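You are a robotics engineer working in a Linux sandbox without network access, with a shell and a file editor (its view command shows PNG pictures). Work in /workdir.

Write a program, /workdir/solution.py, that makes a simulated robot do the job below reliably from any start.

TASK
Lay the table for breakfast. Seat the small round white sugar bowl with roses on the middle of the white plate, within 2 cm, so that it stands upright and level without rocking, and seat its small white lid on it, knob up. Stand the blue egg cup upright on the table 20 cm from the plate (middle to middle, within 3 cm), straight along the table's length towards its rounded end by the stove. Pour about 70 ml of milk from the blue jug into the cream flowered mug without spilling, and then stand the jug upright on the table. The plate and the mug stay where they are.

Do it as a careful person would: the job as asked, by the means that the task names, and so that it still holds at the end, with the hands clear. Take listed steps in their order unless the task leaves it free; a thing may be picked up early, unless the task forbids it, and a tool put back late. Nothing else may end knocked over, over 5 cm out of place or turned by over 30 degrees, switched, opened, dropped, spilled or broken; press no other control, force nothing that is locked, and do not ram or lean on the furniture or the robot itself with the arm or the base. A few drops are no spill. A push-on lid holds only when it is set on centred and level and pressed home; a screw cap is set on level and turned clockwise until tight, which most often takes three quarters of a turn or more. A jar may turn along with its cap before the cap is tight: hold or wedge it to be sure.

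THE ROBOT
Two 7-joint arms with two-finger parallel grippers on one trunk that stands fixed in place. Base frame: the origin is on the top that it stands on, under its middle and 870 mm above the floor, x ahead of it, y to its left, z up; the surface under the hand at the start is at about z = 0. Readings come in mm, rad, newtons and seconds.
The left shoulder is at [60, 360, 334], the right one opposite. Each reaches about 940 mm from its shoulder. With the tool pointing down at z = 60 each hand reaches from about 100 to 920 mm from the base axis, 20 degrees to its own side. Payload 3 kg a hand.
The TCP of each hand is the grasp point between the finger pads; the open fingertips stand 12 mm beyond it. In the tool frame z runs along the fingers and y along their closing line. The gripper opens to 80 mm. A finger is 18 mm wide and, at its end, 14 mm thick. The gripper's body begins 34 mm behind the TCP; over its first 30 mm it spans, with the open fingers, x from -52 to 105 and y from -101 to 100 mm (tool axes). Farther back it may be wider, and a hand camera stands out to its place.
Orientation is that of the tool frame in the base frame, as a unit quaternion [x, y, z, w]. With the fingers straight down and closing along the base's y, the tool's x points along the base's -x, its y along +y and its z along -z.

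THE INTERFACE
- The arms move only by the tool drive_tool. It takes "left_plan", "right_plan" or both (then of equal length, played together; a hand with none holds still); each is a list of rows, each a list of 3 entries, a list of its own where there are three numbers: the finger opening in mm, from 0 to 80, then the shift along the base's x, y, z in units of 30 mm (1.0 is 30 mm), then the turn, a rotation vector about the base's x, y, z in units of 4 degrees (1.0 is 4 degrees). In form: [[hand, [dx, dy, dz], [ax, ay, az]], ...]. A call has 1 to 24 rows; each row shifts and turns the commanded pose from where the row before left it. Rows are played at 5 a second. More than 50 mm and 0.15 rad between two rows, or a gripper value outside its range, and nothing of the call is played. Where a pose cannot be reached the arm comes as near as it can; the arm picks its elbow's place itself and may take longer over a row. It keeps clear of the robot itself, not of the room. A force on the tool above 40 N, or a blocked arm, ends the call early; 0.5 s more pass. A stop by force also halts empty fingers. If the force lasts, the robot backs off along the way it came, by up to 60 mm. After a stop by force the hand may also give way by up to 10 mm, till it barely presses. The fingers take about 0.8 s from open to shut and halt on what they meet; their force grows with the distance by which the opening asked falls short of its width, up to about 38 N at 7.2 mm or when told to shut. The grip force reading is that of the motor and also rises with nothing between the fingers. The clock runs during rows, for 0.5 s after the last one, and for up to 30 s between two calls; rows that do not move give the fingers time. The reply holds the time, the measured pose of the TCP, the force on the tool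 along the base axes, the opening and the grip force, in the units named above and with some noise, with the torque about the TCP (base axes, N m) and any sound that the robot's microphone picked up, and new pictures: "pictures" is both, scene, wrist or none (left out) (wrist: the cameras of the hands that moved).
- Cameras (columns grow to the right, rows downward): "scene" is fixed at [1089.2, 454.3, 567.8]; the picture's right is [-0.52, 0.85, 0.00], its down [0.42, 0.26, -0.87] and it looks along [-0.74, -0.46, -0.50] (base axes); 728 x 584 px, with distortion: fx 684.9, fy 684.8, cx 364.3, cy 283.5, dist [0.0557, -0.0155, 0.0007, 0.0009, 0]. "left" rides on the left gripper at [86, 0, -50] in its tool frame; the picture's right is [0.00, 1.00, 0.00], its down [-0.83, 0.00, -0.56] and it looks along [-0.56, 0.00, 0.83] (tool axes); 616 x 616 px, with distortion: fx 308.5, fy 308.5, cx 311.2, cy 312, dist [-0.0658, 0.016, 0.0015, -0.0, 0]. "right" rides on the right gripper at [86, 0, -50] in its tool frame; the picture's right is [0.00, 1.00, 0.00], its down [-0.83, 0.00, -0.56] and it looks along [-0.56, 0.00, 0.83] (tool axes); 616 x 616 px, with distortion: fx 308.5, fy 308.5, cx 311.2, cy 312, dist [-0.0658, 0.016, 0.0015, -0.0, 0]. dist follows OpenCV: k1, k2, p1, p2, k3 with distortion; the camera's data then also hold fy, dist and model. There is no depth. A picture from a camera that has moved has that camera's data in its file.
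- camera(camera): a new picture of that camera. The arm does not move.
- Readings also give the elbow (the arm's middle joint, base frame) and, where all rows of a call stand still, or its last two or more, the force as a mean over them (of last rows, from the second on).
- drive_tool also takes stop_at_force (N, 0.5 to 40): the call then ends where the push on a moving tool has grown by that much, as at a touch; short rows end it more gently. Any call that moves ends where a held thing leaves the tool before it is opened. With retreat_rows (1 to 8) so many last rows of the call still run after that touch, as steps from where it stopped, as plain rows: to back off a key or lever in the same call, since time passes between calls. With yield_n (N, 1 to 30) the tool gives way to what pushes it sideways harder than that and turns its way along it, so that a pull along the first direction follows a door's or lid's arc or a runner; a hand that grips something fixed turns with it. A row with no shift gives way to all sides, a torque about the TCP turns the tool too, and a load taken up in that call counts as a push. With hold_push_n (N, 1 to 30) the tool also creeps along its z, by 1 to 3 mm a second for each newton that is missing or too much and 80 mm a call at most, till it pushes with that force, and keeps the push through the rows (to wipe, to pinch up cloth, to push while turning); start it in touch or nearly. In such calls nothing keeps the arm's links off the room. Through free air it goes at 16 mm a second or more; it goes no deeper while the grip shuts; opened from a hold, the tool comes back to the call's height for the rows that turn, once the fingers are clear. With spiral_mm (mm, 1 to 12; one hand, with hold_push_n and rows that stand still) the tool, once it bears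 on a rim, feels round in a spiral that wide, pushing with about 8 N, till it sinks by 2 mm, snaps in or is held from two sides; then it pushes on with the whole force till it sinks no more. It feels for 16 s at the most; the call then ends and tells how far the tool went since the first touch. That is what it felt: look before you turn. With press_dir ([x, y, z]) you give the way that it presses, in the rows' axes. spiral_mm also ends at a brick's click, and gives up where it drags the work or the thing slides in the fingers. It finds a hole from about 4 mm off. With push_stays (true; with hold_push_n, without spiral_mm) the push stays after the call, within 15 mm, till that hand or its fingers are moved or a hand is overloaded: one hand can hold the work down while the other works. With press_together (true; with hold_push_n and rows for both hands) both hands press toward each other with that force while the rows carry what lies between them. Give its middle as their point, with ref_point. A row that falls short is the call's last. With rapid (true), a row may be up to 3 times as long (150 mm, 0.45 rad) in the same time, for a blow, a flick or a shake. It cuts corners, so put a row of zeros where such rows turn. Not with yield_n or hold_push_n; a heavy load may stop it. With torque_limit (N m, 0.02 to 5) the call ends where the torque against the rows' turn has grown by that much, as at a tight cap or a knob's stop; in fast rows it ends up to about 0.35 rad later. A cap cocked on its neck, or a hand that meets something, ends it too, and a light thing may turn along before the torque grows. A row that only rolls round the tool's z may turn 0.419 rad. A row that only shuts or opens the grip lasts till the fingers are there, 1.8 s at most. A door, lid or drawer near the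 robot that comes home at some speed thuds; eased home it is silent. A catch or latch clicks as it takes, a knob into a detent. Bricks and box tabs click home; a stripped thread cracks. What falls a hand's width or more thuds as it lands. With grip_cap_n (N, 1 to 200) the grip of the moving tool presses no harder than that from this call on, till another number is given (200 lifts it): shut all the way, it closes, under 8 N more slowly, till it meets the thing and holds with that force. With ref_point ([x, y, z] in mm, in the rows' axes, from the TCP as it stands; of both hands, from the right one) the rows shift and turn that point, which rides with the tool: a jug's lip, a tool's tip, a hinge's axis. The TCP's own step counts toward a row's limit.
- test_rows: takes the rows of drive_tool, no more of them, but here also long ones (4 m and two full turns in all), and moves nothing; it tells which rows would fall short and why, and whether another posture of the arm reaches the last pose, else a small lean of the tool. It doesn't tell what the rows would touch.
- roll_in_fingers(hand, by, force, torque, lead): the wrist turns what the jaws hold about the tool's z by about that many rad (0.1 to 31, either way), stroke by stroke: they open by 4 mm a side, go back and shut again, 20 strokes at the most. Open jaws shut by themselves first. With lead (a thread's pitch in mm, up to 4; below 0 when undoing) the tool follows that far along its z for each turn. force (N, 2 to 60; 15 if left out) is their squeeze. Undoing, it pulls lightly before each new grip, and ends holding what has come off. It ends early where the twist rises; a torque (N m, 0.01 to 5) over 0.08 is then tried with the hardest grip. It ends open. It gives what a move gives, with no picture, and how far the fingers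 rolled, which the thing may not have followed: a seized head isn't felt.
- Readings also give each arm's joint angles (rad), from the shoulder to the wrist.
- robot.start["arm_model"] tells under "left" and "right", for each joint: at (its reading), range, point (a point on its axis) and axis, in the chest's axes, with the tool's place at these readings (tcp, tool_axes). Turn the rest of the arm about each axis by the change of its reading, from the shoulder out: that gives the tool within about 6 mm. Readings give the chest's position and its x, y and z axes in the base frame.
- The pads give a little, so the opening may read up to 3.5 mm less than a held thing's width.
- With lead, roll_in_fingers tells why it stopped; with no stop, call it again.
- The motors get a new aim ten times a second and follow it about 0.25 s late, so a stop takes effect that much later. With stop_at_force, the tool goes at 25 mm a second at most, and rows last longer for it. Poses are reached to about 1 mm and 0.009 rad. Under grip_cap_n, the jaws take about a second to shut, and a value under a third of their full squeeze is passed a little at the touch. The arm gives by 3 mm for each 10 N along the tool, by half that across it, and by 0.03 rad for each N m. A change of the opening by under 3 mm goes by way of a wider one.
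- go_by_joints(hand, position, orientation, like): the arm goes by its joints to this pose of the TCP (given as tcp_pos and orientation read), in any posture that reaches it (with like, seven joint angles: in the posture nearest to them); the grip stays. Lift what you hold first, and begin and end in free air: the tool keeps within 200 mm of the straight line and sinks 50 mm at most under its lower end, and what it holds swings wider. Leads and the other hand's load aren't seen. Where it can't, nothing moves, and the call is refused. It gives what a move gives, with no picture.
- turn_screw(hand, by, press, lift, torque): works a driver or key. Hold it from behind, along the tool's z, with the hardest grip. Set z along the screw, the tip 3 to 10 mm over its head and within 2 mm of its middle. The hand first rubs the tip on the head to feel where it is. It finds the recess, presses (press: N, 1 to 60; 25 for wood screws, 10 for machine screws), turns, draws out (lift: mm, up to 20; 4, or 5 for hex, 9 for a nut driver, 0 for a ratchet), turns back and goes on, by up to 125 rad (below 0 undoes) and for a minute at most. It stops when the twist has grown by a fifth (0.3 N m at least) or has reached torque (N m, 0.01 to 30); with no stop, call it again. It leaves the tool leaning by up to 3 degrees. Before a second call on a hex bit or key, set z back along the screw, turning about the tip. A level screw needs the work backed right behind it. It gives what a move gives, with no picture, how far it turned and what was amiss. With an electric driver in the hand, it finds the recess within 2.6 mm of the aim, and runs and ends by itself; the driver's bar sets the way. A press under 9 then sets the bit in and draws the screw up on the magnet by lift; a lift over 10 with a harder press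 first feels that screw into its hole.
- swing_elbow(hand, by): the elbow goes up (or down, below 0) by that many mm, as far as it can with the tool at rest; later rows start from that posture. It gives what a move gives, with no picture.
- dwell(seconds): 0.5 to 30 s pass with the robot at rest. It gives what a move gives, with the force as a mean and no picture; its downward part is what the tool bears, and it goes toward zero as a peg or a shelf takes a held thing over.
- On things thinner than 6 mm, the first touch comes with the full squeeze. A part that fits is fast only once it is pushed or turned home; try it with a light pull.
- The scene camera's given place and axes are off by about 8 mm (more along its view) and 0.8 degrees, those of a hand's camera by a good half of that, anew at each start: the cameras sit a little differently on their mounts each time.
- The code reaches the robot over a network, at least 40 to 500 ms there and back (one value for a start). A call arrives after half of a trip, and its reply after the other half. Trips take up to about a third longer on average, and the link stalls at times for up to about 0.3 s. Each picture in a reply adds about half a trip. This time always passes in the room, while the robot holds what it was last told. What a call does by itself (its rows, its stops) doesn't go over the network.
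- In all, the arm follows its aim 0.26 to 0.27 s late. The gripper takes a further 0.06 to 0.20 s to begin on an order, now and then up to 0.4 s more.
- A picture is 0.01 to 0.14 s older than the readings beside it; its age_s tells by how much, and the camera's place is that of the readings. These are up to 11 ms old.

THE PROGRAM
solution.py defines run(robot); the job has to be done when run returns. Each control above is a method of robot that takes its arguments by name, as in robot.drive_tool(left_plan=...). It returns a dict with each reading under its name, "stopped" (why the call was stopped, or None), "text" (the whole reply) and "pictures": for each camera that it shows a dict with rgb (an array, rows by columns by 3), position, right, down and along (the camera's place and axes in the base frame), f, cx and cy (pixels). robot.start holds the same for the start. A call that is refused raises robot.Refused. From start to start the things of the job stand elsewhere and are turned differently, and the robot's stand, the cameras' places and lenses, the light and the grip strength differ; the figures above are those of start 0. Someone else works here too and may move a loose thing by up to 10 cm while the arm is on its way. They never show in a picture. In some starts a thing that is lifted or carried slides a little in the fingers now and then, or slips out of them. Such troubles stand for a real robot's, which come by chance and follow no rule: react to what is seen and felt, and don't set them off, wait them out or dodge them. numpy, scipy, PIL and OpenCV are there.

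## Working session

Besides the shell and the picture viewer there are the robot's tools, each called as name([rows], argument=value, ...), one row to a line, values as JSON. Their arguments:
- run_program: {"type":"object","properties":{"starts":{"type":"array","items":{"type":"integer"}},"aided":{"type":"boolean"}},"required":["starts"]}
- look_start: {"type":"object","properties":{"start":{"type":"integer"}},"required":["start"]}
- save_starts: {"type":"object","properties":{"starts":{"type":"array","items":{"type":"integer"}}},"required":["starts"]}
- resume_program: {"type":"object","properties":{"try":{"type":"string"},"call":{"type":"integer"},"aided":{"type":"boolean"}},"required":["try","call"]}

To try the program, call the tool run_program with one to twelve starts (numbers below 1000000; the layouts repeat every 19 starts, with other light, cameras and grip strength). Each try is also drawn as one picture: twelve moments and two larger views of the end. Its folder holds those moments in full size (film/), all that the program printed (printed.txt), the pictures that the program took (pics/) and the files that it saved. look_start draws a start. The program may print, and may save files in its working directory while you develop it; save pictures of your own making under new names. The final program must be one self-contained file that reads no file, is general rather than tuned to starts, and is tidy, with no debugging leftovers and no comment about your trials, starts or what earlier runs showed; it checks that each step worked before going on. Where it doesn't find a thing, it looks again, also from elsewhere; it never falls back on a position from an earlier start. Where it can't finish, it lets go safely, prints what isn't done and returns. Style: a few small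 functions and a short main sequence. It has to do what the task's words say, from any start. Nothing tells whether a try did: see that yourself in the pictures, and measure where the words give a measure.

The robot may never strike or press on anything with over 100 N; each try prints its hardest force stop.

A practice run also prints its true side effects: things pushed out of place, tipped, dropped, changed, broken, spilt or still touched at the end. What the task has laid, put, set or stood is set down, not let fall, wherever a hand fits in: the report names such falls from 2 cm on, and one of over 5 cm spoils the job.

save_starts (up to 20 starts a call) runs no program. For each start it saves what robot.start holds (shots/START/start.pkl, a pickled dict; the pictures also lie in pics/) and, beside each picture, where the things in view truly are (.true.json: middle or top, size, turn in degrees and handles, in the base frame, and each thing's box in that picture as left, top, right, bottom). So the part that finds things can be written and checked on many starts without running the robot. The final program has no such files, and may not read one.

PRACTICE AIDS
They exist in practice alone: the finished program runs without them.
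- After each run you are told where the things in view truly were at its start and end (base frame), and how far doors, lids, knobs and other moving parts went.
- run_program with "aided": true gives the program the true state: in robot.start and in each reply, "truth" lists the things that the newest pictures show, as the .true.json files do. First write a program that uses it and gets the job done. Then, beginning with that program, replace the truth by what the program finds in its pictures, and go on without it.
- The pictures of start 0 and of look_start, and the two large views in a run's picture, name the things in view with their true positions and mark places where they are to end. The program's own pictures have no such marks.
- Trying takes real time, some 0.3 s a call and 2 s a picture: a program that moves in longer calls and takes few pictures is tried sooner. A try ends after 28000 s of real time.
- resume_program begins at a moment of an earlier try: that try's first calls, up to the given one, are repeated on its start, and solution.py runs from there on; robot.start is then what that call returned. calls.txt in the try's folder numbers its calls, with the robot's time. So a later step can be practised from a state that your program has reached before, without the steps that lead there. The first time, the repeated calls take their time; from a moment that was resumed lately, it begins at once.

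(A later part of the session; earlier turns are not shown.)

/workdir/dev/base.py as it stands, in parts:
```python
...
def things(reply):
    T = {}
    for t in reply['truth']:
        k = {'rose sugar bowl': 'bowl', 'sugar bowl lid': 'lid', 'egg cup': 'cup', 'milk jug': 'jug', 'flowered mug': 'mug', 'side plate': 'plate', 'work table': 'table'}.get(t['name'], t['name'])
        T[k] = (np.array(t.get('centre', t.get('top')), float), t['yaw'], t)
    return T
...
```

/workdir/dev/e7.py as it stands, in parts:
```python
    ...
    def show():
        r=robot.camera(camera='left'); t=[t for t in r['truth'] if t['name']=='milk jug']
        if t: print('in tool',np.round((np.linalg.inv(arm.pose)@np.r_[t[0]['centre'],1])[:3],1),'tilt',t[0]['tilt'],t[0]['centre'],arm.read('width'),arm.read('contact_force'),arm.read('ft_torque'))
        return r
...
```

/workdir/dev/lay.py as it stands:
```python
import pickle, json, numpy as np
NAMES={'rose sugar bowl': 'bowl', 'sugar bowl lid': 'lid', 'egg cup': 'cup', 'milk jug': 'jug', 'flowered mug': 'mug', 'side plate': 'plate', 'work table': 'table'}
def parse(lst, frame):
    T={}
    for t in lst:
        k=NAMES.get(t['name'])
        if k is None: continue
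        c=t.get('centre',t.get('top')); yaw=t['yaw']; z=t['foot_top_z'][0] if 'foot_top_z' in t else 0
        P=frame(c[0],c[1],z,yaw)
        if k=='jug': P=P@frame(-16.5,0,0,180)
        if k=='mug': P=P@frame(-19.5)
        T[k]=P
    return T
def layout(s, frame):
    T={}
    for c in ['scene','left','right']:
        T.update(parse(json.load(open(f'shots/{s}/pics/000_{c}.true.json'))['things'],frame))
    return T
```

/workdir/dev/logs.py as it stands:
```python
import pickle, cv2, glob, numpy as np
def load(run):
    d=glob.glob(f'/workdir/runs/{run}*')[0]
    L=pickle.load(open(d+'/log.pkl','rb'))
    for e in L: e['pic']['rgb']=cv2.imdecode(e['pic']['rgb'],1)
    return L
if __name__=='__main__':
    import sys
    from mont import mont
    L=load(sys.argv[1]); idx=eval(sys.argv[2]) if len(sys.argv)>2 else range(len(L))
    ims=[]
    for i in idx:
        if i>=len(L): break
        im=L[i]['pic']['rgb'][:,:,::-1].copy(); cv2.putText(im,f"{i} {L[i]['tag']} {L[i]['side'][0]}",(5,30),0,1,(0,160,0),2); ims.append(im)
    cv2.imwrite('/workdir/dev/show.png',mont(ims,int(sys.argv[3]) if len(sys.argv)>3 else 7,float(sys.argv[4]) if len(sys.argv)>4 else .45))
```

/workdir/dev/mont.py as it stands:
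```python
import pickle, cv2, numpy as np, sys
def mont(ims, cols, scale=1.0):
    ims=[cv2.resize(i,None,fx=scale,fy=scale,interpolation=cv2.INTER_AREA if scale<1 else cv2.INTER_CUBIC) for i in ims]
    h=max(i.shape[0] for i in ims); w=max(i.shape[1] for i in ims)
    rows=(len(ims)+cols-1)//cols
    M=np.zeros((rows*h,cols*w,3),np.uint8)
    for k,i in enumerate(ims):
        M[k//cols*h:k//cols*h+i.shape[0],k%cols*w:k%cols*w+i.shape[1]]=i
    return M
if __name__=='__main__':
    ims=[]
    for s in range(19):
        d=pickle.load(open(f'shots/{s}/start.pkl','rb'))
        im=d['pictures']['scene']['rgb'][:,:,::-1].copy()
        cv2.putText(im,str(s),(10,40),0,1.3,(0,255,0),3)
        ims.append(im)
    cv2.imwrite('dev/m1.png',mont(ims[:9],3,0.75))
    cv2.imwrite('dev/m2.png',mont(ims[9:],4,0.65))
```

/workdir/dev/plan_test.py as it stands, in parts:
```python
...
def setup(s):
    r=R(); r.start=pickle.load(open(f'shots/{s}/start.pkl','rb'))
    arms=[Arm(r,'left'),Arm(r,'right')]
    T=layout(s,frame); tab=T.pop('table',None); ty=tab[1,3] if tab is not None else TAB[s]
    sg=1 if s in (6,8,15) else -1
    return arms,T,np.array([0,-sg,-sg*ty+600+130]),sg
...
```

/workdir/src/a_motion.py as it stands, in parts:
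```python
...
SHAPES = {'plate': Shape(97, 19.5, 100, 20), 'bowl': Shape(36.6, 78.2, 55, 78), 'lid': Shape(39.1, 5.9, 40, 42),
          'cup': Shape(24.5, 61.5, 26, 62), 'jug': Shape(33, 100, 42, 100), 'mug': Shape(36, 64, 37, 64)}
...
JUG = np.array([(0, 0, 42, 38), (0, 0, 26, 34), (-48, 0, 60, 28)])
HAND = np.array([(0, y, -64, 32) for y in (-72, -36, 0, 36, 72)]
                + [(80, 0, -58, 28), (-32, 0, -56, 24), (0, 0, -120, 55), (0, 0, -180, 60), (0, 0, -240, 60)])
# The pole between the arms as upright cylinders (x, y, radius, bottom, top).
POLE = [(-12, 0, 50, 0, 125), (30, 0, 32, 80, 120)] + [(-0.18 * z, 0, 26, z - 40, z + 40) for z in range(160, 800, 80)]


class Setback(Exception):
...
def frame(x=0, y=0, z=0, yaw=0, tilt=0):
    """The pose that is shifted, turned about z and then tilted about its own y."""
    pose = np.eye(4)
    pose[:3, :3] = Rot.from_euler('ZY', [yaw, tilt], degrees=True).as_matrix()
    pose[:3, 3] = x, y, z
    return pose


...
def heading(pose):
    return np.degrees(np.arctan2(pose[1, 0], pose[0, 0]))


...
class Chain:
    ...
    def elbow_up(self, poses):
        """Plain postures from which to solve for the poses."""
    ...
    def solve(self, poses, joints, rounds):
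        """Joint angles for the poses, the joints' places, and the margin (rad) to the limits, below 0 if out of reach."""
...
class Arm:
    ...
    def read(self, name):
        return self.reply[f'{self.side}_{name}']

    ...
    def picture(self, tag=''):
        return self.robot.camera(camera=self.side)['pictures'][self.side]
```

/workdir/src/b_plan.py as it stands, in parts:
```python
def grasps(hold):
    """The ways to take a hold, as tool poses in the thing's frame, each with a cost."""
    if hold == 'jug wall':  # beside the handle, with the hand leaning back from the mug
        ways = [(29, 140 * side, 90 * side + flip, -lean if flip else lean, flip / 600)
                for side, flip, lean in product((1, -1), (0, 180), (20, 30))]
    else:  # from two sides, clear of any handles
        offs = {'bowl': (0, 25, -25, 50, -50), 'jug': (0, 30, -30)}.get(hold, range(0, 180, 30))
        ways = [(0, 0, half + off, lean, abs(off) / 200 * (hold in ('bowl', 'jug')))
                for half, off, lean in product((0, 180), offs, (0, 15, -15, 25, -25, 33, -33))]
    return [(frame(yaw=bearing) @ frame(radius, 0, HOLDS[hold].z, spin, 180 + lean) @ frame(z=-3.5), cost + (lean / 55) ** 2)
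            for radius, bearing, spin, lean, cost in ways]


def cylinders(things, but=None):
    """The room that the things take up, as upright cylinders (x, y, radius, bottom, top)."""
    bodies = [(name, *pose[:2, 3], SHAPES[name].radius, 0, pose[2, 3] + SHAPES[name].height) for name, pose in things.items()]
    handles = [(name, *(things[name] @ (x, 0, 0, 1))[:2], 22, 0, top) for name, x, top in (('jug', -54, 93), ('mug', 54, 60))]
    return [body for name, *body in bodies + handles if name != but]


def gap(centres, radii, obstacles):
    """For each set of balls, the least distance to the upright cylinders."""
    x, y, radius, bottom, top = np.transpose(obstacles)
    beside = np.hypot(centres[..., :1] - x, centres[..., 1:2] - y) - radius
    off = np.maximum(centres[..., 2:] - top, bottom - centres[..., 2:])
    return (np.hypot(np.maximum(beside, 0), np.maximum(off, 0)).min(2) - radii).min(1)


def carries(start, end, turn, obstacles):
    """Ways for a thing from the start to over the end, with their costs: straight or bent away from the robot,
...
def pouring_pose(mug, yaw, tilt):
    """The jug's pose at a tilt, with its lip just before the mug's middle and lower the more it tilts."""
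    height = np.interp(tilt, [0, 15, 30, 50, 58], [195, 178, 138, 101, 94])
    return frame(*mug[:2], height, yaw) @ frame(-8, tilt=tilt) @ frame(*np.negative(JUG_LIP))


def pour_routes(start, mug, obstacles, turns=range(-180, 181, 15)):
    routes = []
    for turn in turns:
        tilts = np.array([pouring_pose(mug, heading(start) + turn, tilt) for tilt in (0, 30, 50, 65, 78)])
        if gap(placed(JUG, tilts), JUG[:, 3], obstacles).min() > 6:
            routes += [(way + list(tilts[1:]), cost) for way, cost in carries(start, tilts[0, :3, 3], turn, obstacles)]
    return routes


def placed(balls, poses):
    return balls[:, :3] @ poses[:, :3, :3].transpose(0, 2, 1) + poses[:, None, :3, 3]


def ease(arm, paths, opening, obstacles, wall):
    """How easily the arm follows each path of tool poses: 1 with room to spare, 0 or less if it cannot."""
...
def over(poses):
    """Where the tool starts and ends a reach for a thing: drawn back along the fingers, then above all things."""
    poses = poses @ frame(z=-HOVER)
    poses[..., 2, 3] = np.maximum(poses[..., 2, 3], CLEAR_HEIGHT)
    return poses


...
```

```bash
cd /workdir; cat > dev/why.py <<'E'
import sys; sys.path.insert(0,'dev'); sys.argv=['x']
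from plan_test import *
arms,T,wall,sg=setup(6); mug=T['mug'][:3,3]; ob=cylinders({k:T[k] for k in ('mug','jug')},'jug')
res={}
for arm in arms:
  x,y,z=arm.chain.shoulder
  body = POLE + [(x, -y, 70, 0, 750), (x + 33, -y * 0.82, 60, z - 60, z + 60), (x - 70, -y, 80, 0, 120), (x - 70, y, 80, 0, 120)]
  for side,flip,lean,out in product((1,-1),(0,180),(-30,-20,-10,0,20,30),(-10,0,10,20)):
    G=frame(yaw=140*side)@frame(29,0,82,0,out)@frame(0,0,0,90*side+flip,180+(-lean if flip else lean))@frame(z=-3.5)
    yaws=np.arange(0,360,10); M=[]; j=None; J=[]
    for tilt in (0,30,50,65,76):
        P=np.array([pouring_pose(mug,yaw,tilt)@G for yaw in yaws])
        j,pts,m=arm.chain.solve(P,arm.chain.elbow_up(P) if j is None else j,30); J.append(np.minimum(j-arm.chain.low,arm.chain.high-j))
        hand=placed(HAND,P); c=np.concatenate([hand,np.linspace(pts[:,3],pts[:,5],5,axis=1)],1); r=np.r_[HAND[:,3],[62]*5]
        M.append([(m+.02)/.2,np.minimum(gap(c,r,ob),(c[...,2]+5-r).min(1))/25,(gap(c,r,body)+10)/45,(gap(hand,HAND[:,3],[(x,y,70,0,z)])+10)/45,(np.hypot(pts[:,5,0]-x,pts[:,5,1]-y)-165)/45])
    M=np.array(M).min(0); s=M.min(0); J=np.array(J).min(0)
    jg=[gap(placed(JUG,np.array([pouring_pose(mug,yaw,t) for t in (0,30,50,65,78)])),JUG[:,3],ob).min() for yaw in yaws]
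    k=np.argmax(s); res.setdefault((arm.side,lean,out),[]).append((float(round(s[k],2)),side,flip,int(yaws[k]),M[:,k].round(2),round(jg[k]),'joint',int(J[k].argmin())))
for k,r in res.items():
    b=max(r,key=lambda r:r[0])
    if b[0]>-1: print(k,b)
E
python dev/why.py
```

```text
('left', -30, -10) (-0.62, 1, 0, 20, array([ 3.07, -0.62,  0.05, 12.31,  9.75]), 5, 'joint', 1)
('left', -30, 0) (-0.22, 1, 0, 20, array([ 3.64, -0.22, -0.13, 11.77,  9.38]), 5, 'joint', 1)
('left', -30, 10) (0.26, 1, 0, 0, array([ 3.43,  0.26,  0.46, 11.3 ,  8.91]), 14, 'joint', 1)
('left', -30, 20) (0.8, 1, 0, 340, array([ 2.9 ,  0.8 ,  0.94, 10.87,  8.61]), 14, 'joint', 1)
('left', -20, -10) (-0.33, 1, 0, 20, array([ 2.95, -0.33, -0.08, 13.  , 10.23]), 5, 'joint', 1)
('left', -20, 0) (0.1, 1, 0, 0, array([ 2.4 ,  0.1 ,  0.26, 12.49,  9.66]), 14, 'joint', 3)
('left', -20, 10) (0.49, 1, 0, 350, array([ 2.27,  0.61,  0.49, 11.73,  9.03]), 14, 'joint', 3)
('left', -20, 20) (0.6, 1, 0, 340, array([ 2.18,  1.16,  0.6 , 10.94,  8.46]), 14, 'joint', 3)
('left', -10, -10) (-0.03, 1, 0, 50, array([ 3.73, -0.03,  0.06, 11.7 ,  9.98]), -5, 'joint', 3)
('left', -10, 0) (0.0, 1, 0, 0, array([ 0.85,  0.43,  0.  , 12.74, 10.06]), 14, 'joint', 3)
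('left', -10, 10) (0.04, 1, 0, 350, array([ 0.82,  0.95,  0.04, 12.11,  9.26]), 14, 'joint', 3)
('left', -10, 20) (0.23, -1, 0, 150, array([ 0.23,  1.5 ,  0.52, 10.  ,  8.81]), 14, 'joint', 5)
('left', 0, -10) (0.29, 1, 0, 70, array([ 1.2 ,  0.29,  0.42, 11.05,  9.87]), -3, 'joint', 3)
('left', 0, 0) (-0.21, 1, 180, 60, array([ 0.1 ,  0.75, -0.21, 11.23,  9.06]), -5, 'joint', 1)
('left', 0, 10) (-0.58, 1, 0, 0, array([ 1.88,  1.26, -0.58, 12.74,  9.94]), 14, 'joint', 3)
('left', 0, 20) (-0.95, 1, 0, 350, array([ 2.15,  1.8 , -0.95, 11.75,  9.03]), 14, 'joint', 3)
('left', 20, -10) (-0.13, 1, 0, 150, array([ 0.28,  0.95, -0.13, 10.51,  9.57]), 14, 'joint', 5)
('left', 20, 0) (-0.85, -1, 0, 0, array([ 2.29,  1.35, -0.85, 12.82, 10.09]), 14, 'joint', 3)
('left', 20, 20) (-0.85, 1, 180, 190, array([ 0.72,  2.29, -0.85, 13.99, 11.45]), 14, 'joint', 3)
('left', 30, -10) (0.21, 1, 180, 150, array([ 0.21,  1.25,  0.43, 10.4 ,  9.23]), 14, 'joint', 5)
('left', 30, 0) (-0.75, 1, 0, 160, array([ 0.17,  1.6 , -0.75, 11.13,  9.53]), 14, 'joint', 3)
('left', 30, 10) (-0.94, 1, 0, 220, array([ 1.46,  2.01, -0.94, 12.  ,  9.48]), 14, 'joint', 6)
('left', 30, 20) (-0.58, 1, 0, 210, array([ 0.49,  2.46, -0.58, 13.15, 10.39]), 14, 'joint', 6)
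('right', -30, -10) (-0.62, 1, 180, 260, array([ 0.15, -0.62,  3.69,  2.16,  0.95]), 14, 'joint', 3)
('right', -30, 0) (-0.22, 1, 0, 270, array([ 0.1 , -0.22,  3.94,  2.54,  1.41]), 14, 'joint', 6)
('right', -30, 10) (0.26, 1, 0, 290, array([0.4 , 0.26, 4.36, 2.66, 1.65]), 14, 'joint', 6)
('right', -30, 20) (0.8, 1, 180, 260, array([1.24, 0.8 , 4.17, 2.85, 2.58]), 14, 'joint', 3)
('right', -20, 0) (0.1, 1, 180, 250, array([0.1 , 0.1 , 3.49, 2.  , 0.84]), 14, 'joint', 3)
('right', -20, 10) (0.49, -1, 180, 90, array([0.49, 0.61, 3.88, 2.36, 1.4 ]), 5, 'joint', 3)
('right', -20, 20) (0.81, -1, 180, 80, array([0.81, 1.16, 4.25, 2.55, 1.9 ]), 0, 'joint', 3)
('right', -10, 20) (0.3, 1, 180, 270, array([0.3 , 1.5 , 4.03, 2.27, 1.26]), 14, 'joint', 3)
('right', 30, -10) (0.22, 1, 0, 100, array([0.22, 1.25, 3.02, 1.69, 1.15]), 11, 'joint', 3)
```

```bash
cd /workdir; sed -i 's/for tilt in (0,30,50,65,76):/for tilt in (50,58,65,76):/; s/(-30,-20,-10,0,20,30),(-10,0,10,20)/(-20,-10,0,10,20,30),(0,)/' dev/why.py; python - <<'E'
s=open('/workdir/dev/why.py').read()
s=s[:s.index('for k,r in res.items')]+'''for k,r in res.items():
    for b in r:
        if b[0]>-.1: print(k,b)
'''
s=s.replace("M=np.array(M).min(0); s=M.min(0);","M=np.array(M).min(0); s=M.min(0);").replace("k=np.argmax(s);","k=np.argmax(s-(np.array(jg)<6));")
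open('/workdir/dev/why.py','w').write(s)
E
python dev/why.py
```

```text
('left', -20, 0) (0.1, 1, 0, 0, array([ 2.4 ,  0.1 ,  1.7 , 12.88, 11.01]), 14, 'joint', 3)
('left', -20, 0) (0.1, 1, 180, 0, array([ 1.51,  0.1 ,  1.7 , 12.88, 11.04]), 14, 'joint', 6)
('left', -20, 0) (0.1, -1, 180, 100, array([ 0.1 ,  0.1 ,  1.74, 10.35,  9.4 ]), 11, 'joint', 1)
('left', -10, 0) (0.43, 1, 0, 10, array([ 2.91,  0.43,  1.36, 13.08, 10.96]), 11, 'joint', 1)
('left', -10, 0) (0.43, 1, 180, 10, array([ 1.54,  0.43,  1.36, 13.18, 11.  ]), 11, 'joint', 6)
('left', 0, 0) (0.75, 1, 0, 10, array([ 1.76,  0.75,  1.25, 13.26, 11.42]), 11, 'joint', 3)
('left', 0, 0) (0.75, 1, 180, 10, array([ 1.  ,  0.75,  1.25, 13.37, 11.46]), 11, 'joint', 6)
('left', 0, 0) (0.75, -1, 180, 20, array([ 1.33,  0.75,  1.33, 14.02, 11.8 ]), 5, 'joint', 3)
('left', 10, 0) (1.06, 1, 0, 20, array([ 2.19,  1.06,  1.09, 13.36, 11.58]), 5, 'joint', 3)
('left', 10, 0) (1.03, 1, 180, 80, array([ 1.35,  1.06,  1.03, 10.85,  9.16]), 0, 'joint', 1)
('left', 10, 0) (1.06, -1, 0, 10, array([ 1.79,  1.06,  1.84, 14.13, 11.47]), 11, 'joint', 3)
('left', 10, 0) (1.06, -1, 180, 10, array([ 1.78,  1.06,  1.12, 13.78, 11.48]), 11, 'joint', 3)
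('left', 20, 0) (0.48, 1, 0, 110, array([ 0.48,  1.35,  0.59, 10.48,  9.21]), 14, 'joint', 5)
('left', 20, 0) (0.81, 1, 180, 100, array([ 1.2 ,  1.35,  0.81, 10.71,  9.36]), 11, 'joint', 5)
('left', 20, 0) (1.35, -1, 0, 0, array([ 2.29,  1.35,  1.52, 13.89, 11.05]), 14, 'joint', 3)
('left', 20, 0) (1.05, -1, 180, 0, array([ 2.27,  1.35,  1.05, 13.38, 11.07]), 14, 'joint', 3)
('left', 30, 0) (0.8, 1, 0, 130, array([ 0.8 ,  1.6 ,  0.9 , 10.65,  9.25]), 14, 'joint', 5)
('left', 30, 0) (1.26, 1, 180, 100, array([ 2.6 ,  1.6 ,  1.26, 11.37,  9.44]), 11, 'joint', 1)
('left', 30, 0) (1.07, -1, 0, 350, array([ 2.74,  1.6 ,  1.07, 13.33, 10.54]), 14, 'joint', 6)
('left', 30, 0) (1.07, -1, 180, 350, array([ 2.79,  1.6 ,  1.07, 12.97, 10.59]), 14, 'joint', 3)
('right', -20, 0) (0.1, 1, 180, 280, array([1.19, 0.1 , 3.88, 2.08, 2.61]), 14, 'joint', 3)
('right', -20, 0) (0.1, -1, 0, 0, array([1.45, 0.1 , 3.9 , 2.24, 2.98]), 14, 'joint', 3)
('right', -20, 0) (0.1, -1, 180, 0, array([1.45, 0.1 , 3.9 , 2.22, 2.98]), 14, 'joint', 3)
('right', -10, 0) (0.43, 1, 180, 10, array([0.91, 0.43, 3.46, 1.55, 2.22]), 11, 'joint', 3)
('right', -10, 0) (0.43, -1, 0, 10, array([1.13, 0.43, 3.91, 2.29, 2.54]), 11, 'joint', 3)
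('right', -10, 0) (0.43, -1, 180, 0, array([1.08, 0.43, 3.87, 1.93, 2.47]), 14, 'joint', 3)
('right', 0, 0) (0.7, 1, 180, 350, array([0.7 , 0.75, 3.51, 1.58, 1.92]), 14, 'joint', 3)
('right', 0, 0) (0.7, -1, 0, 10, array([0.7 , 0.75, 3.73, 2.07, 1.92]), 11, 'joint', 3)
('right', 0, 0) (0.7, -1, 180, 10, array([0.7 , 0.75, 3.44, 1.46, 1.92]), 11, 'joint', 3)
('right', 10, 0) (0.1, 1, 0, 0, array([0.1 , 1.06, 3.59, 1.54, 1.49]), 14, 'joint', 6)
('right', 10, 0) (0.32, 1, 180, 0, array([0.32, 1.06, 3.37, 1.53, 1.36]), 14, 'joint', 3)
('right', 10, 0) (0.32, -1, 0, 350, array([0.32, 1.06, 3.53, 1.47, 1.36]), 14, 'joint', 3)
('right', 10, 0) (0.32, -1, 180, 350, array([0.32, 1.06, 3.48, 1.47, 1.36]), 14, 'joint', 3)
```

```bash
cd /workdir; python - <<'E'
import sys; sys.path.insert(0,'dev')
from logs import load
L=load('021_start33'); print([(i,e['tag']) for i,e in enumerate(L)])
E
python dev/logs.py 021_start33 "[0,1,2,3,4,5,6,10,12,16,18,29,32,33,34]" 5 0.6
```

```text
[(0, ''), (1, ''), (2, ''), (3, ''), (4, ''), (5, ''), (6, 'bowl'), (7, 'held bowl'), (8, 'held bowl'), (9, 'plate'), (10, 'held bowl'), (11, 'bowl'), (12, 'lid'), (13, 'held lid'), (14, 'held lid'), (15, 'bowl'), (16, 'held lid'), (17, 'lid'), (18, 'cup'), (19, 'held cup'), (20, 'held cup'), (21, 'held cup'), (22, 'cup'), (23, 'jug'), (24, 'held jug'), (25, 'held jug'), (26, 'held jug'), (27, 'jug'), (28, 'jug'), (29, 'held jug wall'), (30, 'held jug wall'), (31, 'mug'), (32, 'held jug wall'), (33, 'poured'), (34, ''), (35, ''), (36, ''), (37, ''), (38, ''), (39, ''), (40, 'milk')]
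```

View /workdir/dev/show.png

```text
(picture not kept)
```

```bash
cd /workdir; python - <<'E'
p='/workdir/src/b_plan.py'; s=open(p).read()
s=s.replace("""        ways = [(29, 140 * side, 90 * side + flip, -lean if flip else lean, flip / 600)
                for side, flip, lean in product((1, -1), (0, 180), (20, 30))]
""","""        ways = [(29, 140 * side, 90 * side, 20, 0) for side in (1, -1)]
""")
a=s.index('def pour_routes'); b=s.index('def placed')
s=s[:a]+'''def pour_routes(start, mug, obstacles, turns=range(-180, 181, 15)):
    """Ways to pour, which start to tilt the jug over the mug or, where room is short, to one side of it."""
    routes = []
    for turn, aside in product(turns, np.array([(0, 0, 0), (100, 0, 0), (70, 70, 0), (70, -70, 0), (0, 100, 0), (0, -100, 0)])):
        tilts = np.array([pouring_pose(mug + aside * share, heading(start) + turn, tilt)
                          for tilt, share in ((0, 1), (25, 1), (42, 0.5), (50, 0), (65, 0), (78, 0))])
        if gap(placed(JUG, tilts), JUG[:, 3], obstacles + POLE + BASES).min() > 6:
            routes += [(way + list(tilts[1:]), cost + 0.2 * aside.any()) for way, cost in carries(start, tilts[0, :3, 3], turn, obstacles)]
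    return routes


'''+s[b:]
open(p,'w').write(s)
p='/workdir/src/a_motion.py'; s=open(p).read()
s=s.replace("for z in range(160, 800, 80)]\n","for z in range(160, 800, 80)]\nBASES = [(x, y, radius, 0, top) for x, radius, top in ((60, 70, 400), (-10, 80, 120)) for y in (360, -360)]\n")
s=s.replace("# The pole between the arms as upright","# The pole between the arms, and their bases, as upright")
open(p,'w').write(s)
E
(python dev/plan_test.py "range(0,19,2)" j > /tmp/a.txt &  python dev/plan_test.py "range(1,19,2)" j > /tmp/b.txt; wait); cat /tmp/a.txt /tmp/b.txt | sort -n | sed 's/bowl NONE | lid NONE | cup NONE | //'
```

```text
0 jug l lean20 sp50 h140 -0.09 (1) | relayed l lean20 sp50 h94 0.73 [300.   0.] 15 ; l lean20 sp-50 h94 0.73 [300.   0.] -165 10.0
1 jug r lean20 sp-50 h94 0.48 (2) 1.3
2 jug l lean20 sp50 h94 0.46 (1) 1.0
3 jug r lean20 sp-50 h94 0.61 (3) 1.8
4 jug l lean20 sp50 h94 -0.19 (1) | relayed l lean20 sp50 h94 0.73 [450. 300.] 60 ; l lean20 sp-50 h94 0.73 [ 450. -300.] -120 6.2
5 jug l lean20 sp50 h94 0.40 (1) 1.5
6 jug NONE | relayed NONE 8.4
7 jug r lean20 sp50 h94 0.72 (4) 2.1
8 jug r lean20 sp-50 h94 0.21 (2) | relayed l lean20 sp50 h94 0.73 [300.   0.] 60 ; l lean20 sp-50 h94 0.53 [300.   0.] 30 ; r lean20 sp-50 h50 0.50 [300.   0.] -60 7.9
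9 jug l lean20 sp-50 h94 0.73 (4) 2.3
10 jug l lean20 sp-50 h94 0.73 (2) 1.1
11 jug l lean20 sp-50 h94 0.70 (1) 1.3
12 jug NONE | relayed l lean20 sp50 h94 0.73 [ 300. -300.] 105 ; l lean20 sp-50 h94 0.73 [ 300. -300.] 180 ; r lean20 sp50 h94 0.73 [300. 300.] 105 8.8
13 jug l lean20 sp-50 h94 0.63 (1) 1.2
14 jug r lean20 sp50 h50 -0.11 (2) | relayed l lean20 sp50 h94 0.73 [450.   0.] 45 ; l lean20 sp-50 h94 0.73 [ 300. -300.] -165 ; r lean20 sp50 h94 0.73 [ 450. -300.] -150 8.0
15 jug r lean20 sp-50 h94 0.65 (2) 1.0
16 jug r lean20 sp-50 h94 -0.09 (1) | relayed l lean20 sp50 h94 0.73 [ 450. -300.] 0 ; l lean20 sp-50 h94 0.73 [ 450. -300.] 30 ; r lean20 sp50 h94 0.73 [300. 300.] 120 8.7
17 jug l lean20 sp-50 h94 -0.03 (1) | relayed l lean20 sp50 h94 0.73 [ 300. -300.] 165 ; l lean20 sp-50 h94 0.73 [ 300. -300.] -150 8.8
18 jug l lean20 sp50 h114 0.65 (3) 1.1
```

```bash
cd /workdir; cat > dev/why.py <<'E'
import sys; sys.path.insert(0,'dev'); sys.argv=['x']
from plan_test import *
arms,T,wall,sg=setup(6); mug=T['mug'][:3,3]; p=T['plate'][:3,3]
T['bowl']=frame(*p[:2],6);T['lid']=frame(*p[:2],81);T['cup']=frame(p[0],p[1]+200); ob=cylinders(T,'jug')
yaws=np.arange(0,360,15)
print('yaw  ',' '.join(f'{y:5d}' for y in yaws))
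for o,n in ((ob,'things'),(POLE+BASES,'robot')):
  print(n[:5],' '.join(f'{gap(placed(JUG,np.array([pouring_pose(mug,yaw,t) for t in (50,65,78)])),JUG[:,3],o).min():5.0f}' for yaw in yaws))
for arm in arms:
 for side,flip,lean in product((1,-1),(0,180),(20,10,0)):
    G=frame(yaw=140*side)@frame(29,0,82,90*side+flip,180+(-lean if flip else lean))@frame(z=-3.5)
    paths=np.array([[pouring_pose(mug,yaw,t)@G for t in (50,65,78)] for yaw in yaws])
    e=ease(arm,paths,24,ob,wall)
    if e.max()>0: print(arm.side[0],side,flip,lean,'\n     ',' '.join(f'{v:5.2f}' if v>0 else '    .' for v in e))
E
python dev/why.py
```

```text
yaw       0    15    30    45    60    75    90   105   120   135   150   165   180   195   210   225   240   255   270   285   300   315   330   345
thing    14     8     0    -4    -5    -1     5    14    14    14    14    14    14    14    14    14    14    14    14    14    14    14    14    14
robot    12    20    36    58    78    98   116   133   148   159   167   172   173   170   164   154   141   125   108    89    69    47    27    14
l 1 0 20 
          .     .  0.91  0.93  1.00  1.00  0.55  0.43     .  0.17     .     .     .     .     .     .     .     .     .     .     .     .     .     .
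l 1 0 10 
          .  0.90  0.95  0.88  0.98  0.50  0.18     .     .     .     .     .     .     .     .     .     .     .     .     .     .     .     .     .
l 1 0 0 
          .  0.69  0.69  0.69  0.54     .     .     .     .     .     .     .     .     .     .     .     .     .     .     .     .     .     .     .
l 1 180 20 
          .     .     .     .  0.12  0.82  0.93  0.70     .  0.17     .     .     .     .     .     .     .     .     .     .     .     .     .     .
l 1 180 10 
          .  0.38     .     .  0.43  0.91  0.66     .     .     .     .     .     .     .     .     .     .     .     .     .     .     .     .     .
l 1 180 0 
          .  0.69  0.53     .     .  0.69     .     .     .     .     .     .     .     .     .     .     .     .     .     .     .     .     .     .
l -1 0 20 
       1.00  1.00  0.75  0.39  0.33  0.56     .     .     .     .     .     .     .     .     .     .     .     .     .     .     .     .     .     .
l -1 0 10 
          .  1.00  1.00  1.00  0.58  0.61     .     .     .     .     .     .     .     .     .     .     .     .     .     .     .     .     .     .
l -1 0 0 
          .     .  0.69  0.69  0.69  0.41  0.10     .     .     .     .     .     .     .     .     .     .     .     .     .     .     .     .     .
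l -1 180 20 
       1.00  0.68  0.52  0.37  0.21  0.10     .     .     .     .     .     .     .     .     .     .     .     .     .     .     .     .     .     .
l -1 180 10 
          .  1.00  0.87  0.91  0.55  0.39     .     .     .     .     .     .     .     .     .     .     .     .     .     .     .     .     .     .
l -1 180 0 
          .     .  0.69  0.69  0.69  0.48  0.27     .     .     .     .     .     .     .     .     .     .     .     .     .     .     .     .     .
r 1 180 10 
       0.32  0.30  0.22     .     .     .     .     .     .     .     .     .     .     .     .     .     .     .     .     .     .     .  0.16  0.27
r 1 180 0 
       0.67  0.56  0.39  0.15     .     .     .     .     .     .     .     .     .     .     .     .     .     .     .  0.14  0.36  0.54  0.65  0.69
r -1 0 10 
       0.30  0.22  0.10     .     .     .     .     .     .     .     .     .     .     .     .     .     .     .     .     .     .  0.15  0.26  0.32
r -1 0 0 
       0.69  0.69  0.61  0.46  0.26     .     .     .     .     .     .     .     .     .     .     .     .     .     .     .     .  0.27  0.48  0.62
r -1 180 10 
       0.30  0.22  0.10     .     .     .     .     .     .     .     .     .     .     .     .     .     .     .     .     .     .  0.15  0.26  0.32
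r -1 180 0 
       0.69  0.69  0.61  0.46  0.26     .     .     .     .     .     .     .     .     .     .     .     .     .     .     .     .  0.27  0.48  0.62
```

```bash
cd /workdir; sed -i 's/\[0, 15, 30, 50, 58\], \[195, 178, 138, 101, 94\]/[0, 25, 50, 58, 68], [195, 160, 114, 103, 94]/; s/(50, 0), (65, 0), (78, 0)/(52, 0), (64, 0), (77, 0)/' src/b_plan.py; sed -i 's/(50,65,78)/(52,58,64,77)/g' dev/why.py; python dev/why.py | head -12; python dev/plan_test.py "[6]" j | sed 's/bowl NONE | lid NONE | cup NONE | //'
```

```text
yaw       0    15    30    45    60    75    90   105   120   135   150   165   180   195   210   225   240   255   270   285   300   315   330   345
thing    22    17    12     8     7    10    15    22    22    22    22    22    22    22    22    22    22    22    22    22    22    22    22    22
robot    11    20    36    58    78    98   117   133   148   159   168   172   173   170   164   154   141   126   108    89    69    47    27    14
l 1 0 20 
          .     .  0.99  0.99  1.00  1.00  0.53  0.34  0.10  0.15     .     .     .     .     .     .     .     .     .     .     .     .     .     .
l 1 0 10 
          .  1.00  1.00  0.94  1.00  0.51  0.06     .     .     .     .     .     .     .     .     .     .     .     .     .     .     .     .     .
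l 1 0 0 
          .  0.72  0.72  0.72  0.62     .     .     .     .     .     .     .     .     .     .     .     .     .     .     .     .     .     .     .
l 1 180 20 
          .     .     .     .  0.23  1.00  0.93  0.65  0.10  0.15     .     .     .     .     .     .     .     .     .     .     .     .     .     .
l 1 180 10 
6 jug l lean20 sp-50 h94 0.04 (2) | relayed l lean20 sp-50 h140 0.01 [ 450. -300.] 0 ; l lean20 sp50 h94 -0.31 [ 300. -300.] 135 ; r lean20 sp50 h94 -0.35 [ 450. -300.] 45 8.8
```

```bash
cd /workdir
cat > dev/cal.py <<'E'
import sys; sys.path.insert(0,'dev')
exec(open('src/a_motion.py').read())
from logs import load
from lay import parse
class View:
    def __init__(self, picture, side):
        self.side=side
        self.image = np.log(picture['rgb'] + np.float32(20))
        self.axes = np.array([picture[key] for key in ('right', 'down', 'along')])
        self.position, self.dist = np.array(picture['position']), picture['dist']
        self.focal, self.centre = (picture['f'], picture['fy']), (picture['cx'], picture['cy'])
    def pixels(self, points, mount):
        seen = ((points - self.position) @ self.axes.T - mount[:3]) @ Rot.from_rotvec(mount[3:], degrees=True).as_matrix()
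        x, y = np.moveaxis(np.clip(seen[..., :2] / np.maximum(seen[..., 2:], 1), -1.5, 1.5), -1, 0)
        k1, k2, p1, p2, k3 = self.dist
        r2 = x * x + y * y
        gain = 1 + r2 * (k1 + r2 * (k2 + r2 * k3)) + 2 * (p1 * y + p2 * x)
        return np.stack([x * gain + p2 * r2, y * gain + p1 * r2], -1) * self.focal + self.centre
    def colours(self, pixels):
        return cv2.remap(self.image, pixels.astype(np.float32), None, cv2.INTER_CUBIC, borderMode=cv2.BORDER_REPLICATE)
def ring(r,z,n=120):
    a=np.linspace(0,2*np.pi,n,endpoint=False); return np.c_[r*np.cos(a),r*np.sin(a),z+0*a]
def trace(view,mount,pts,reach):
    at=view.pixels(pts,mount); t=np.roll(at,-1,0)-np.roll(at,1,0); nrm=t[:,::-1]*(1,-1)/np.maximum(np.linalg.norm(t,axis=1,keepdims=True),1e-6)
    steps=np.arange(-reach-1,reach+1.01,.25)
    strip=cv2.GaussianBlur(view.colours(at[:,None]+steps[:,None]*nrm[:,None]),(0,0),sigmaX=2,sigmaY=1.5)
    G=np.linalg.norm(np.gradient(strip,axis=1),axis=2)[:,4:-4]*4; k=G.argmax(1)
    ok=(k>0)&(k<G.shape[1]-1)&(at>8).all(1)&(at<608).all(1)&(G.max(1)>.03)
    return ok,(at+steps[4:-4][k,None]*nrm)[ok],nrm[ok],G.max(1)[ok]
def bundle(obs,things,mounts,sched=(8,5,3,2,1.5),cal=True,freez=False):
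    keys=list(things); x=np.r_[mounts['left'],mounts['right'],np.ravel([things[k] for k in keys])]; x0=x.copy()
    def un(x): return {'left':x[:6],'right':x[6:12]},dict(zip(keys,x[12:].reshape(-1,3)))
    for w in sched:
        M,T=un(x); E=[]
        for v,k in obs:
            sh=SHAPES[k[0]]; R=ring(sh.rim_r,sh.rim_z); ok,uv,n,g=trace(v,M[v.side],R+T[k],w)
            if ok.sum()>25: E.append((v,k,R[ok],uv,n))
        def res(x):
            M,T=un(x)
            return np.concatenate([((v.pixels(R+T[k],M[v.side])-uv)*n).sum(1) for v,k,R,uv,n in E]+[(x[:12]/np.tile([5,5,10,.5,.5,.5],2)*2 if cal else (x[:12]-x0[:12])*1e3),(x-x0)[14::3]*(.01 if freez else 1e3)])
        s=least_squares(res,x,loss=lambda z:rho(z,24 and len(keys)+12),f_scale=.6,x_scale='jac',max_nfev=12); x=s.x
    return (*un(x),np.median(abs(s.fun)))
def rho(z,n):
    r=np.array([np.log1p(z),1/(1+z),-1/(1+z)**2]); r[0,-n:]=z[-n:]; r[1,-n:]=1; r[2,-n:]=0; return r
if __name__=='__main__':
  np.set_printoptions(precision=1,suppress=True,linewidth=200)
  for run in ['019_start7']+[f'021_start{s}' for s in (33,36,21,29,23,25)]:
    L=load(run); T={}
    for e in L[:6]: T.update(parse(e['pic']['truth'],frame))
    T.pop('table'); things={(k,0):p[:3,3] for k,p in T.items()}
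    V=[View(e['pic'],e['side']) for e in L[:6]]
    obs=[(v,(k,0)) for v,e in zip(V,L) for k in parse(e['pic']['truth'],frame) if k!='table']
    M,Q,r=bundle(obs,things,{'left':np.zeros(6),'right':np.zeros(6)},(14,10,6,4,3,2,1.5))
    print(run,M['left'],M['right'],round(r,2)); print('   survey',' '.join(f"{k[0]}{(Q[k]-things[k])[:2]}" for k in Q))
    out=[]
    for e in L[6:]:
        if e['tag'] in SHAPES and e['tag'] in parse(e['pic']['truth'],frame):
            k=(e['tag'],0); t=parse(e['pic']['truth'],frame)[e['tag']][:3,3]
            _,q,r=bundle([(View(e['pic'],e['side']),k)],{k:t},M,(8,5,3,2),False)
            d=q[k]-t; out.append(f"{e['tag']}{e['side'][0]}{(e['pose'][:3,:3].T@d)[:2]}")
    print('   close',' '.join(out[:12]))
E
time python dev/cal.py
```

```text
019_start7 [ 2.7  1.9 -8.5  0.5 -0.1 -0.1] [-4.  -0.9 14.2 -0.4 -0.2  0. ] 0.34
   survey bowl[ 1.  -2.9] plate[-0.1 -6.4] lid[0.1 0.5] cup[-0.1 -2.6] jug[-4.3 -2. ] mug[ 2.8 -2.6]
   close bowll[-1.9 -2.6] platel[0. 0.] bowll[-1.6 -1.8] lidr[ 2.  -3.3] bowlr[ 0.5 -0.4] lidr[ 5.2 -3.3] cupl[-2.   0.3] cupl[-0.6 -0.1] jugr[-0.2  0.7] mugr[-2.6 -1.9]
021_start33 [ 2.4  2.5 -0.9  0.3  0.3  0.5] [ 1.6 -0.8 -2.4 -0.7  0.4  0.1] 0.39
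   survey bowl[-0.6 -2.4] plate[ 1.9 -3.8] lid[-0.9 -1.3] cup[-0.8 -3.3] jug[-2.4  2. ] mug[-2.7 -3. ]
   close bowll[-1.8  0.2] platel[0. 0.] bowll[-1.9  0.2] lidl[0.5 2.2] bowll[-1.2 -0.2] lidl[-0.1  2.7] cupl[-6.6 -0.4] cupl[-8.7  2.6] jugr[1.2 2. ] jugr[1.8 2.6] jugl[-0.1  4.4] mugl[-0.6  3. ]
021_start36 [ -3.4  -6.4 -10.7  -0.8   0.    0.2] [ 1.   0.1 -7.2  0.4  0.3 -0.3] 0.48
   survey bowl[ 0.3 -0.7] plate[ 1.7 -2.2] lid[-0.2  1. ] cup[ 1.9 -0.9] jug[ 0.2 -3.4] mug[3.4 1.4]
   close 
021_start21 [ 2.4  5.1 -0.2 -0.2  0.4  0.1] [-7.3 -3.5  6.1 -0.1 -0.1 -0.1] 0.35
   survey bowl[10.2 16.3] plate[-1.2  2.6] lid[-0.5 -0.1] cup[ 0.9 -2.1] jug[-5.5  1.1] mug[-2.9  1.7]
   close bowlr[1.5 0.9] bowlr[0.7 0.4] plater[0. 0.] bowlr[-0.5 -0.1] lidr[ 1.5 -0.5] bowlr[5.7 9.5] lidr[ 1.4 -0.2] cupr[2.3 0. ] cupr[ 2.3 -0. ] jugl[1.8 4.5] mugl[-3.6  4. ]
021_start29 [ 5.4  2.3 -0.2 -0.4 -0.2  0.3] [ 2.3  0.9 -5.5 -0.3  0.4 -0.1] 0.43
   survey bowl[-0.3 -0.3] plate[ 0.5 -3.8] lid[-1.  -0.1] cup[ 1.8 -2.8] jug[-3.2 -4.9] mug[ 3.1 -3. ]
   close bowll[ 2.6 -0.4] platel[0. 0.] bowll[ 2.  -0.2] lidl[ 2.5 -0.4] lidr[ 1.3 -0.2] bowlr[-0.7  0.7] lidr[ 1.6 -0.6] cupl[ 0.9 -0.2] cupl[ 2. -1.] jugl[-2.8  0.6] jugl[-1.4 -1. ] jugl[ 1.6 -2.6]
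021_start23 [ 1.8  1.4  0.5  0.1 -0.7  0.4] [-1.   7.  -2.4  0.1  0.2 -0.1] 0.45
   survey bowl[0.7 0.7] plate[ 1.7 -2.4] lid[-0.3  0.3] cup[ 2.3 -1.5] jug[1.5 0.6] mug[3.5 0.3]
   close bowlr[-5.5  1.9] plater[1.3 0.7] bowlr[-4.8 -0.9] lidr[-2.4 -0.9] bowlr[-5.3  0.4] lidr[-5.1  0.9] cupr[-3.7  0.5] cupr[-3.6  0.6] jugl[2.6 1.1] jugl[4.5 1.1] jugl[ 4.3 -0.1] mugl[ 0.8 -1.6]
021_start25 [-2.6  2.8 -3.9  0.2  0.7  0.2] [ 8.9  3.4 -5.6  0.3 -0.5 -0.1] 0.43
   survey bowl[ 0.  -1.5] plate[-3.6  0.8] lid[-1.6 -1.2] cup[-3.5  2.5] jug[6.8 0.8] mug[-3.8 -2. ]
   close bowll[-0.4  0.2] platel[0. 0.] bowll[-0.6  0.2] lidr[-0.5  5.6] lidl[-0.5 -0.3] bowll[-2.1  0.5] lidl[-0.1 -1. ] cupl[-0.5 -2.7] cupl[-0.8 -2.1] jugr[-5.8  2.8] jugr[-4.5  2.5] jugr[-4.3  2.6]
real	1m6.625s
user	1m52.327s
sys	0m0.324s
```

```bash
cd /workdir; cat > dev/v1.py <<'E'
import sys; sys.path.insert(0,'dev')
from cal import *
from mont import mont
def crop(e,v,M,pts_list,c,half,k,extra=()):
    u=v.pixels(np.array([c]),M)[0]; A=np.array([[k,0,k*(half-u[0])],[0,k,k*(half-u[1])]])
    im=cv2.warpAffine(e['pic']['rgb'][:,:,::-1],A,(int(2*half*k),)*2,flags=cv2.INTER_CUBIC)
    for pts in pts_list:
        for p in v.pixels(pts,M): q=A@np.r_[p,1]; cv2.circle(im,(int(round(q[0])),int(round(q[1]))),1,(0,200,0),-1)
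    for p in extra: q=A@np.r_[p,1]; cv2.circle(im,(int(round(q[0])),int(round(q[1]))),1,(0,0,255),-1)
    return im
if __name__=='__main__':
  L=load('021_start33'); M={'left':np.array([2.4,2.5,-.9,.3,.3,.5]),'right':np.array([1.6,-.8,-2.4,-.7,.4,.1])}; ims=[]
  for i,name in [(2,'plate'),(5,'plate'),(5,'bowl'),(4,'bowl'),(2,'mug'),(5,'mug'),(2,'jug'),(2,'cup'),(5,'lid'),(9,'plate'),(6,'bowl'),(12,'lid'),(18,'cup'),(28,'jug'),(31,'mug')]:
    e=L[i]; v=View(e['pic'],e['side']); t=parse(e['pic']['truth'],frame)[name][:3,3]; sh=SHAPES[name]; R=ring(sh.rim_r,sh.rim_z)+t; m=M[e['side']]
    half=np.ptp(v.pixels(R,m),axis=0).max()*(.6 if name=='plate' else .85)
    ims.append(crop(e,v,m,[R[::3]],R.mean(0),half,190/half,trace(v,m,R,3)[1][::2])[:378,:378])
  cv2.imwrite('dev/show.png',mont(ims,5,1))
E
python dev/v1.py
```

```text
(no output)
```

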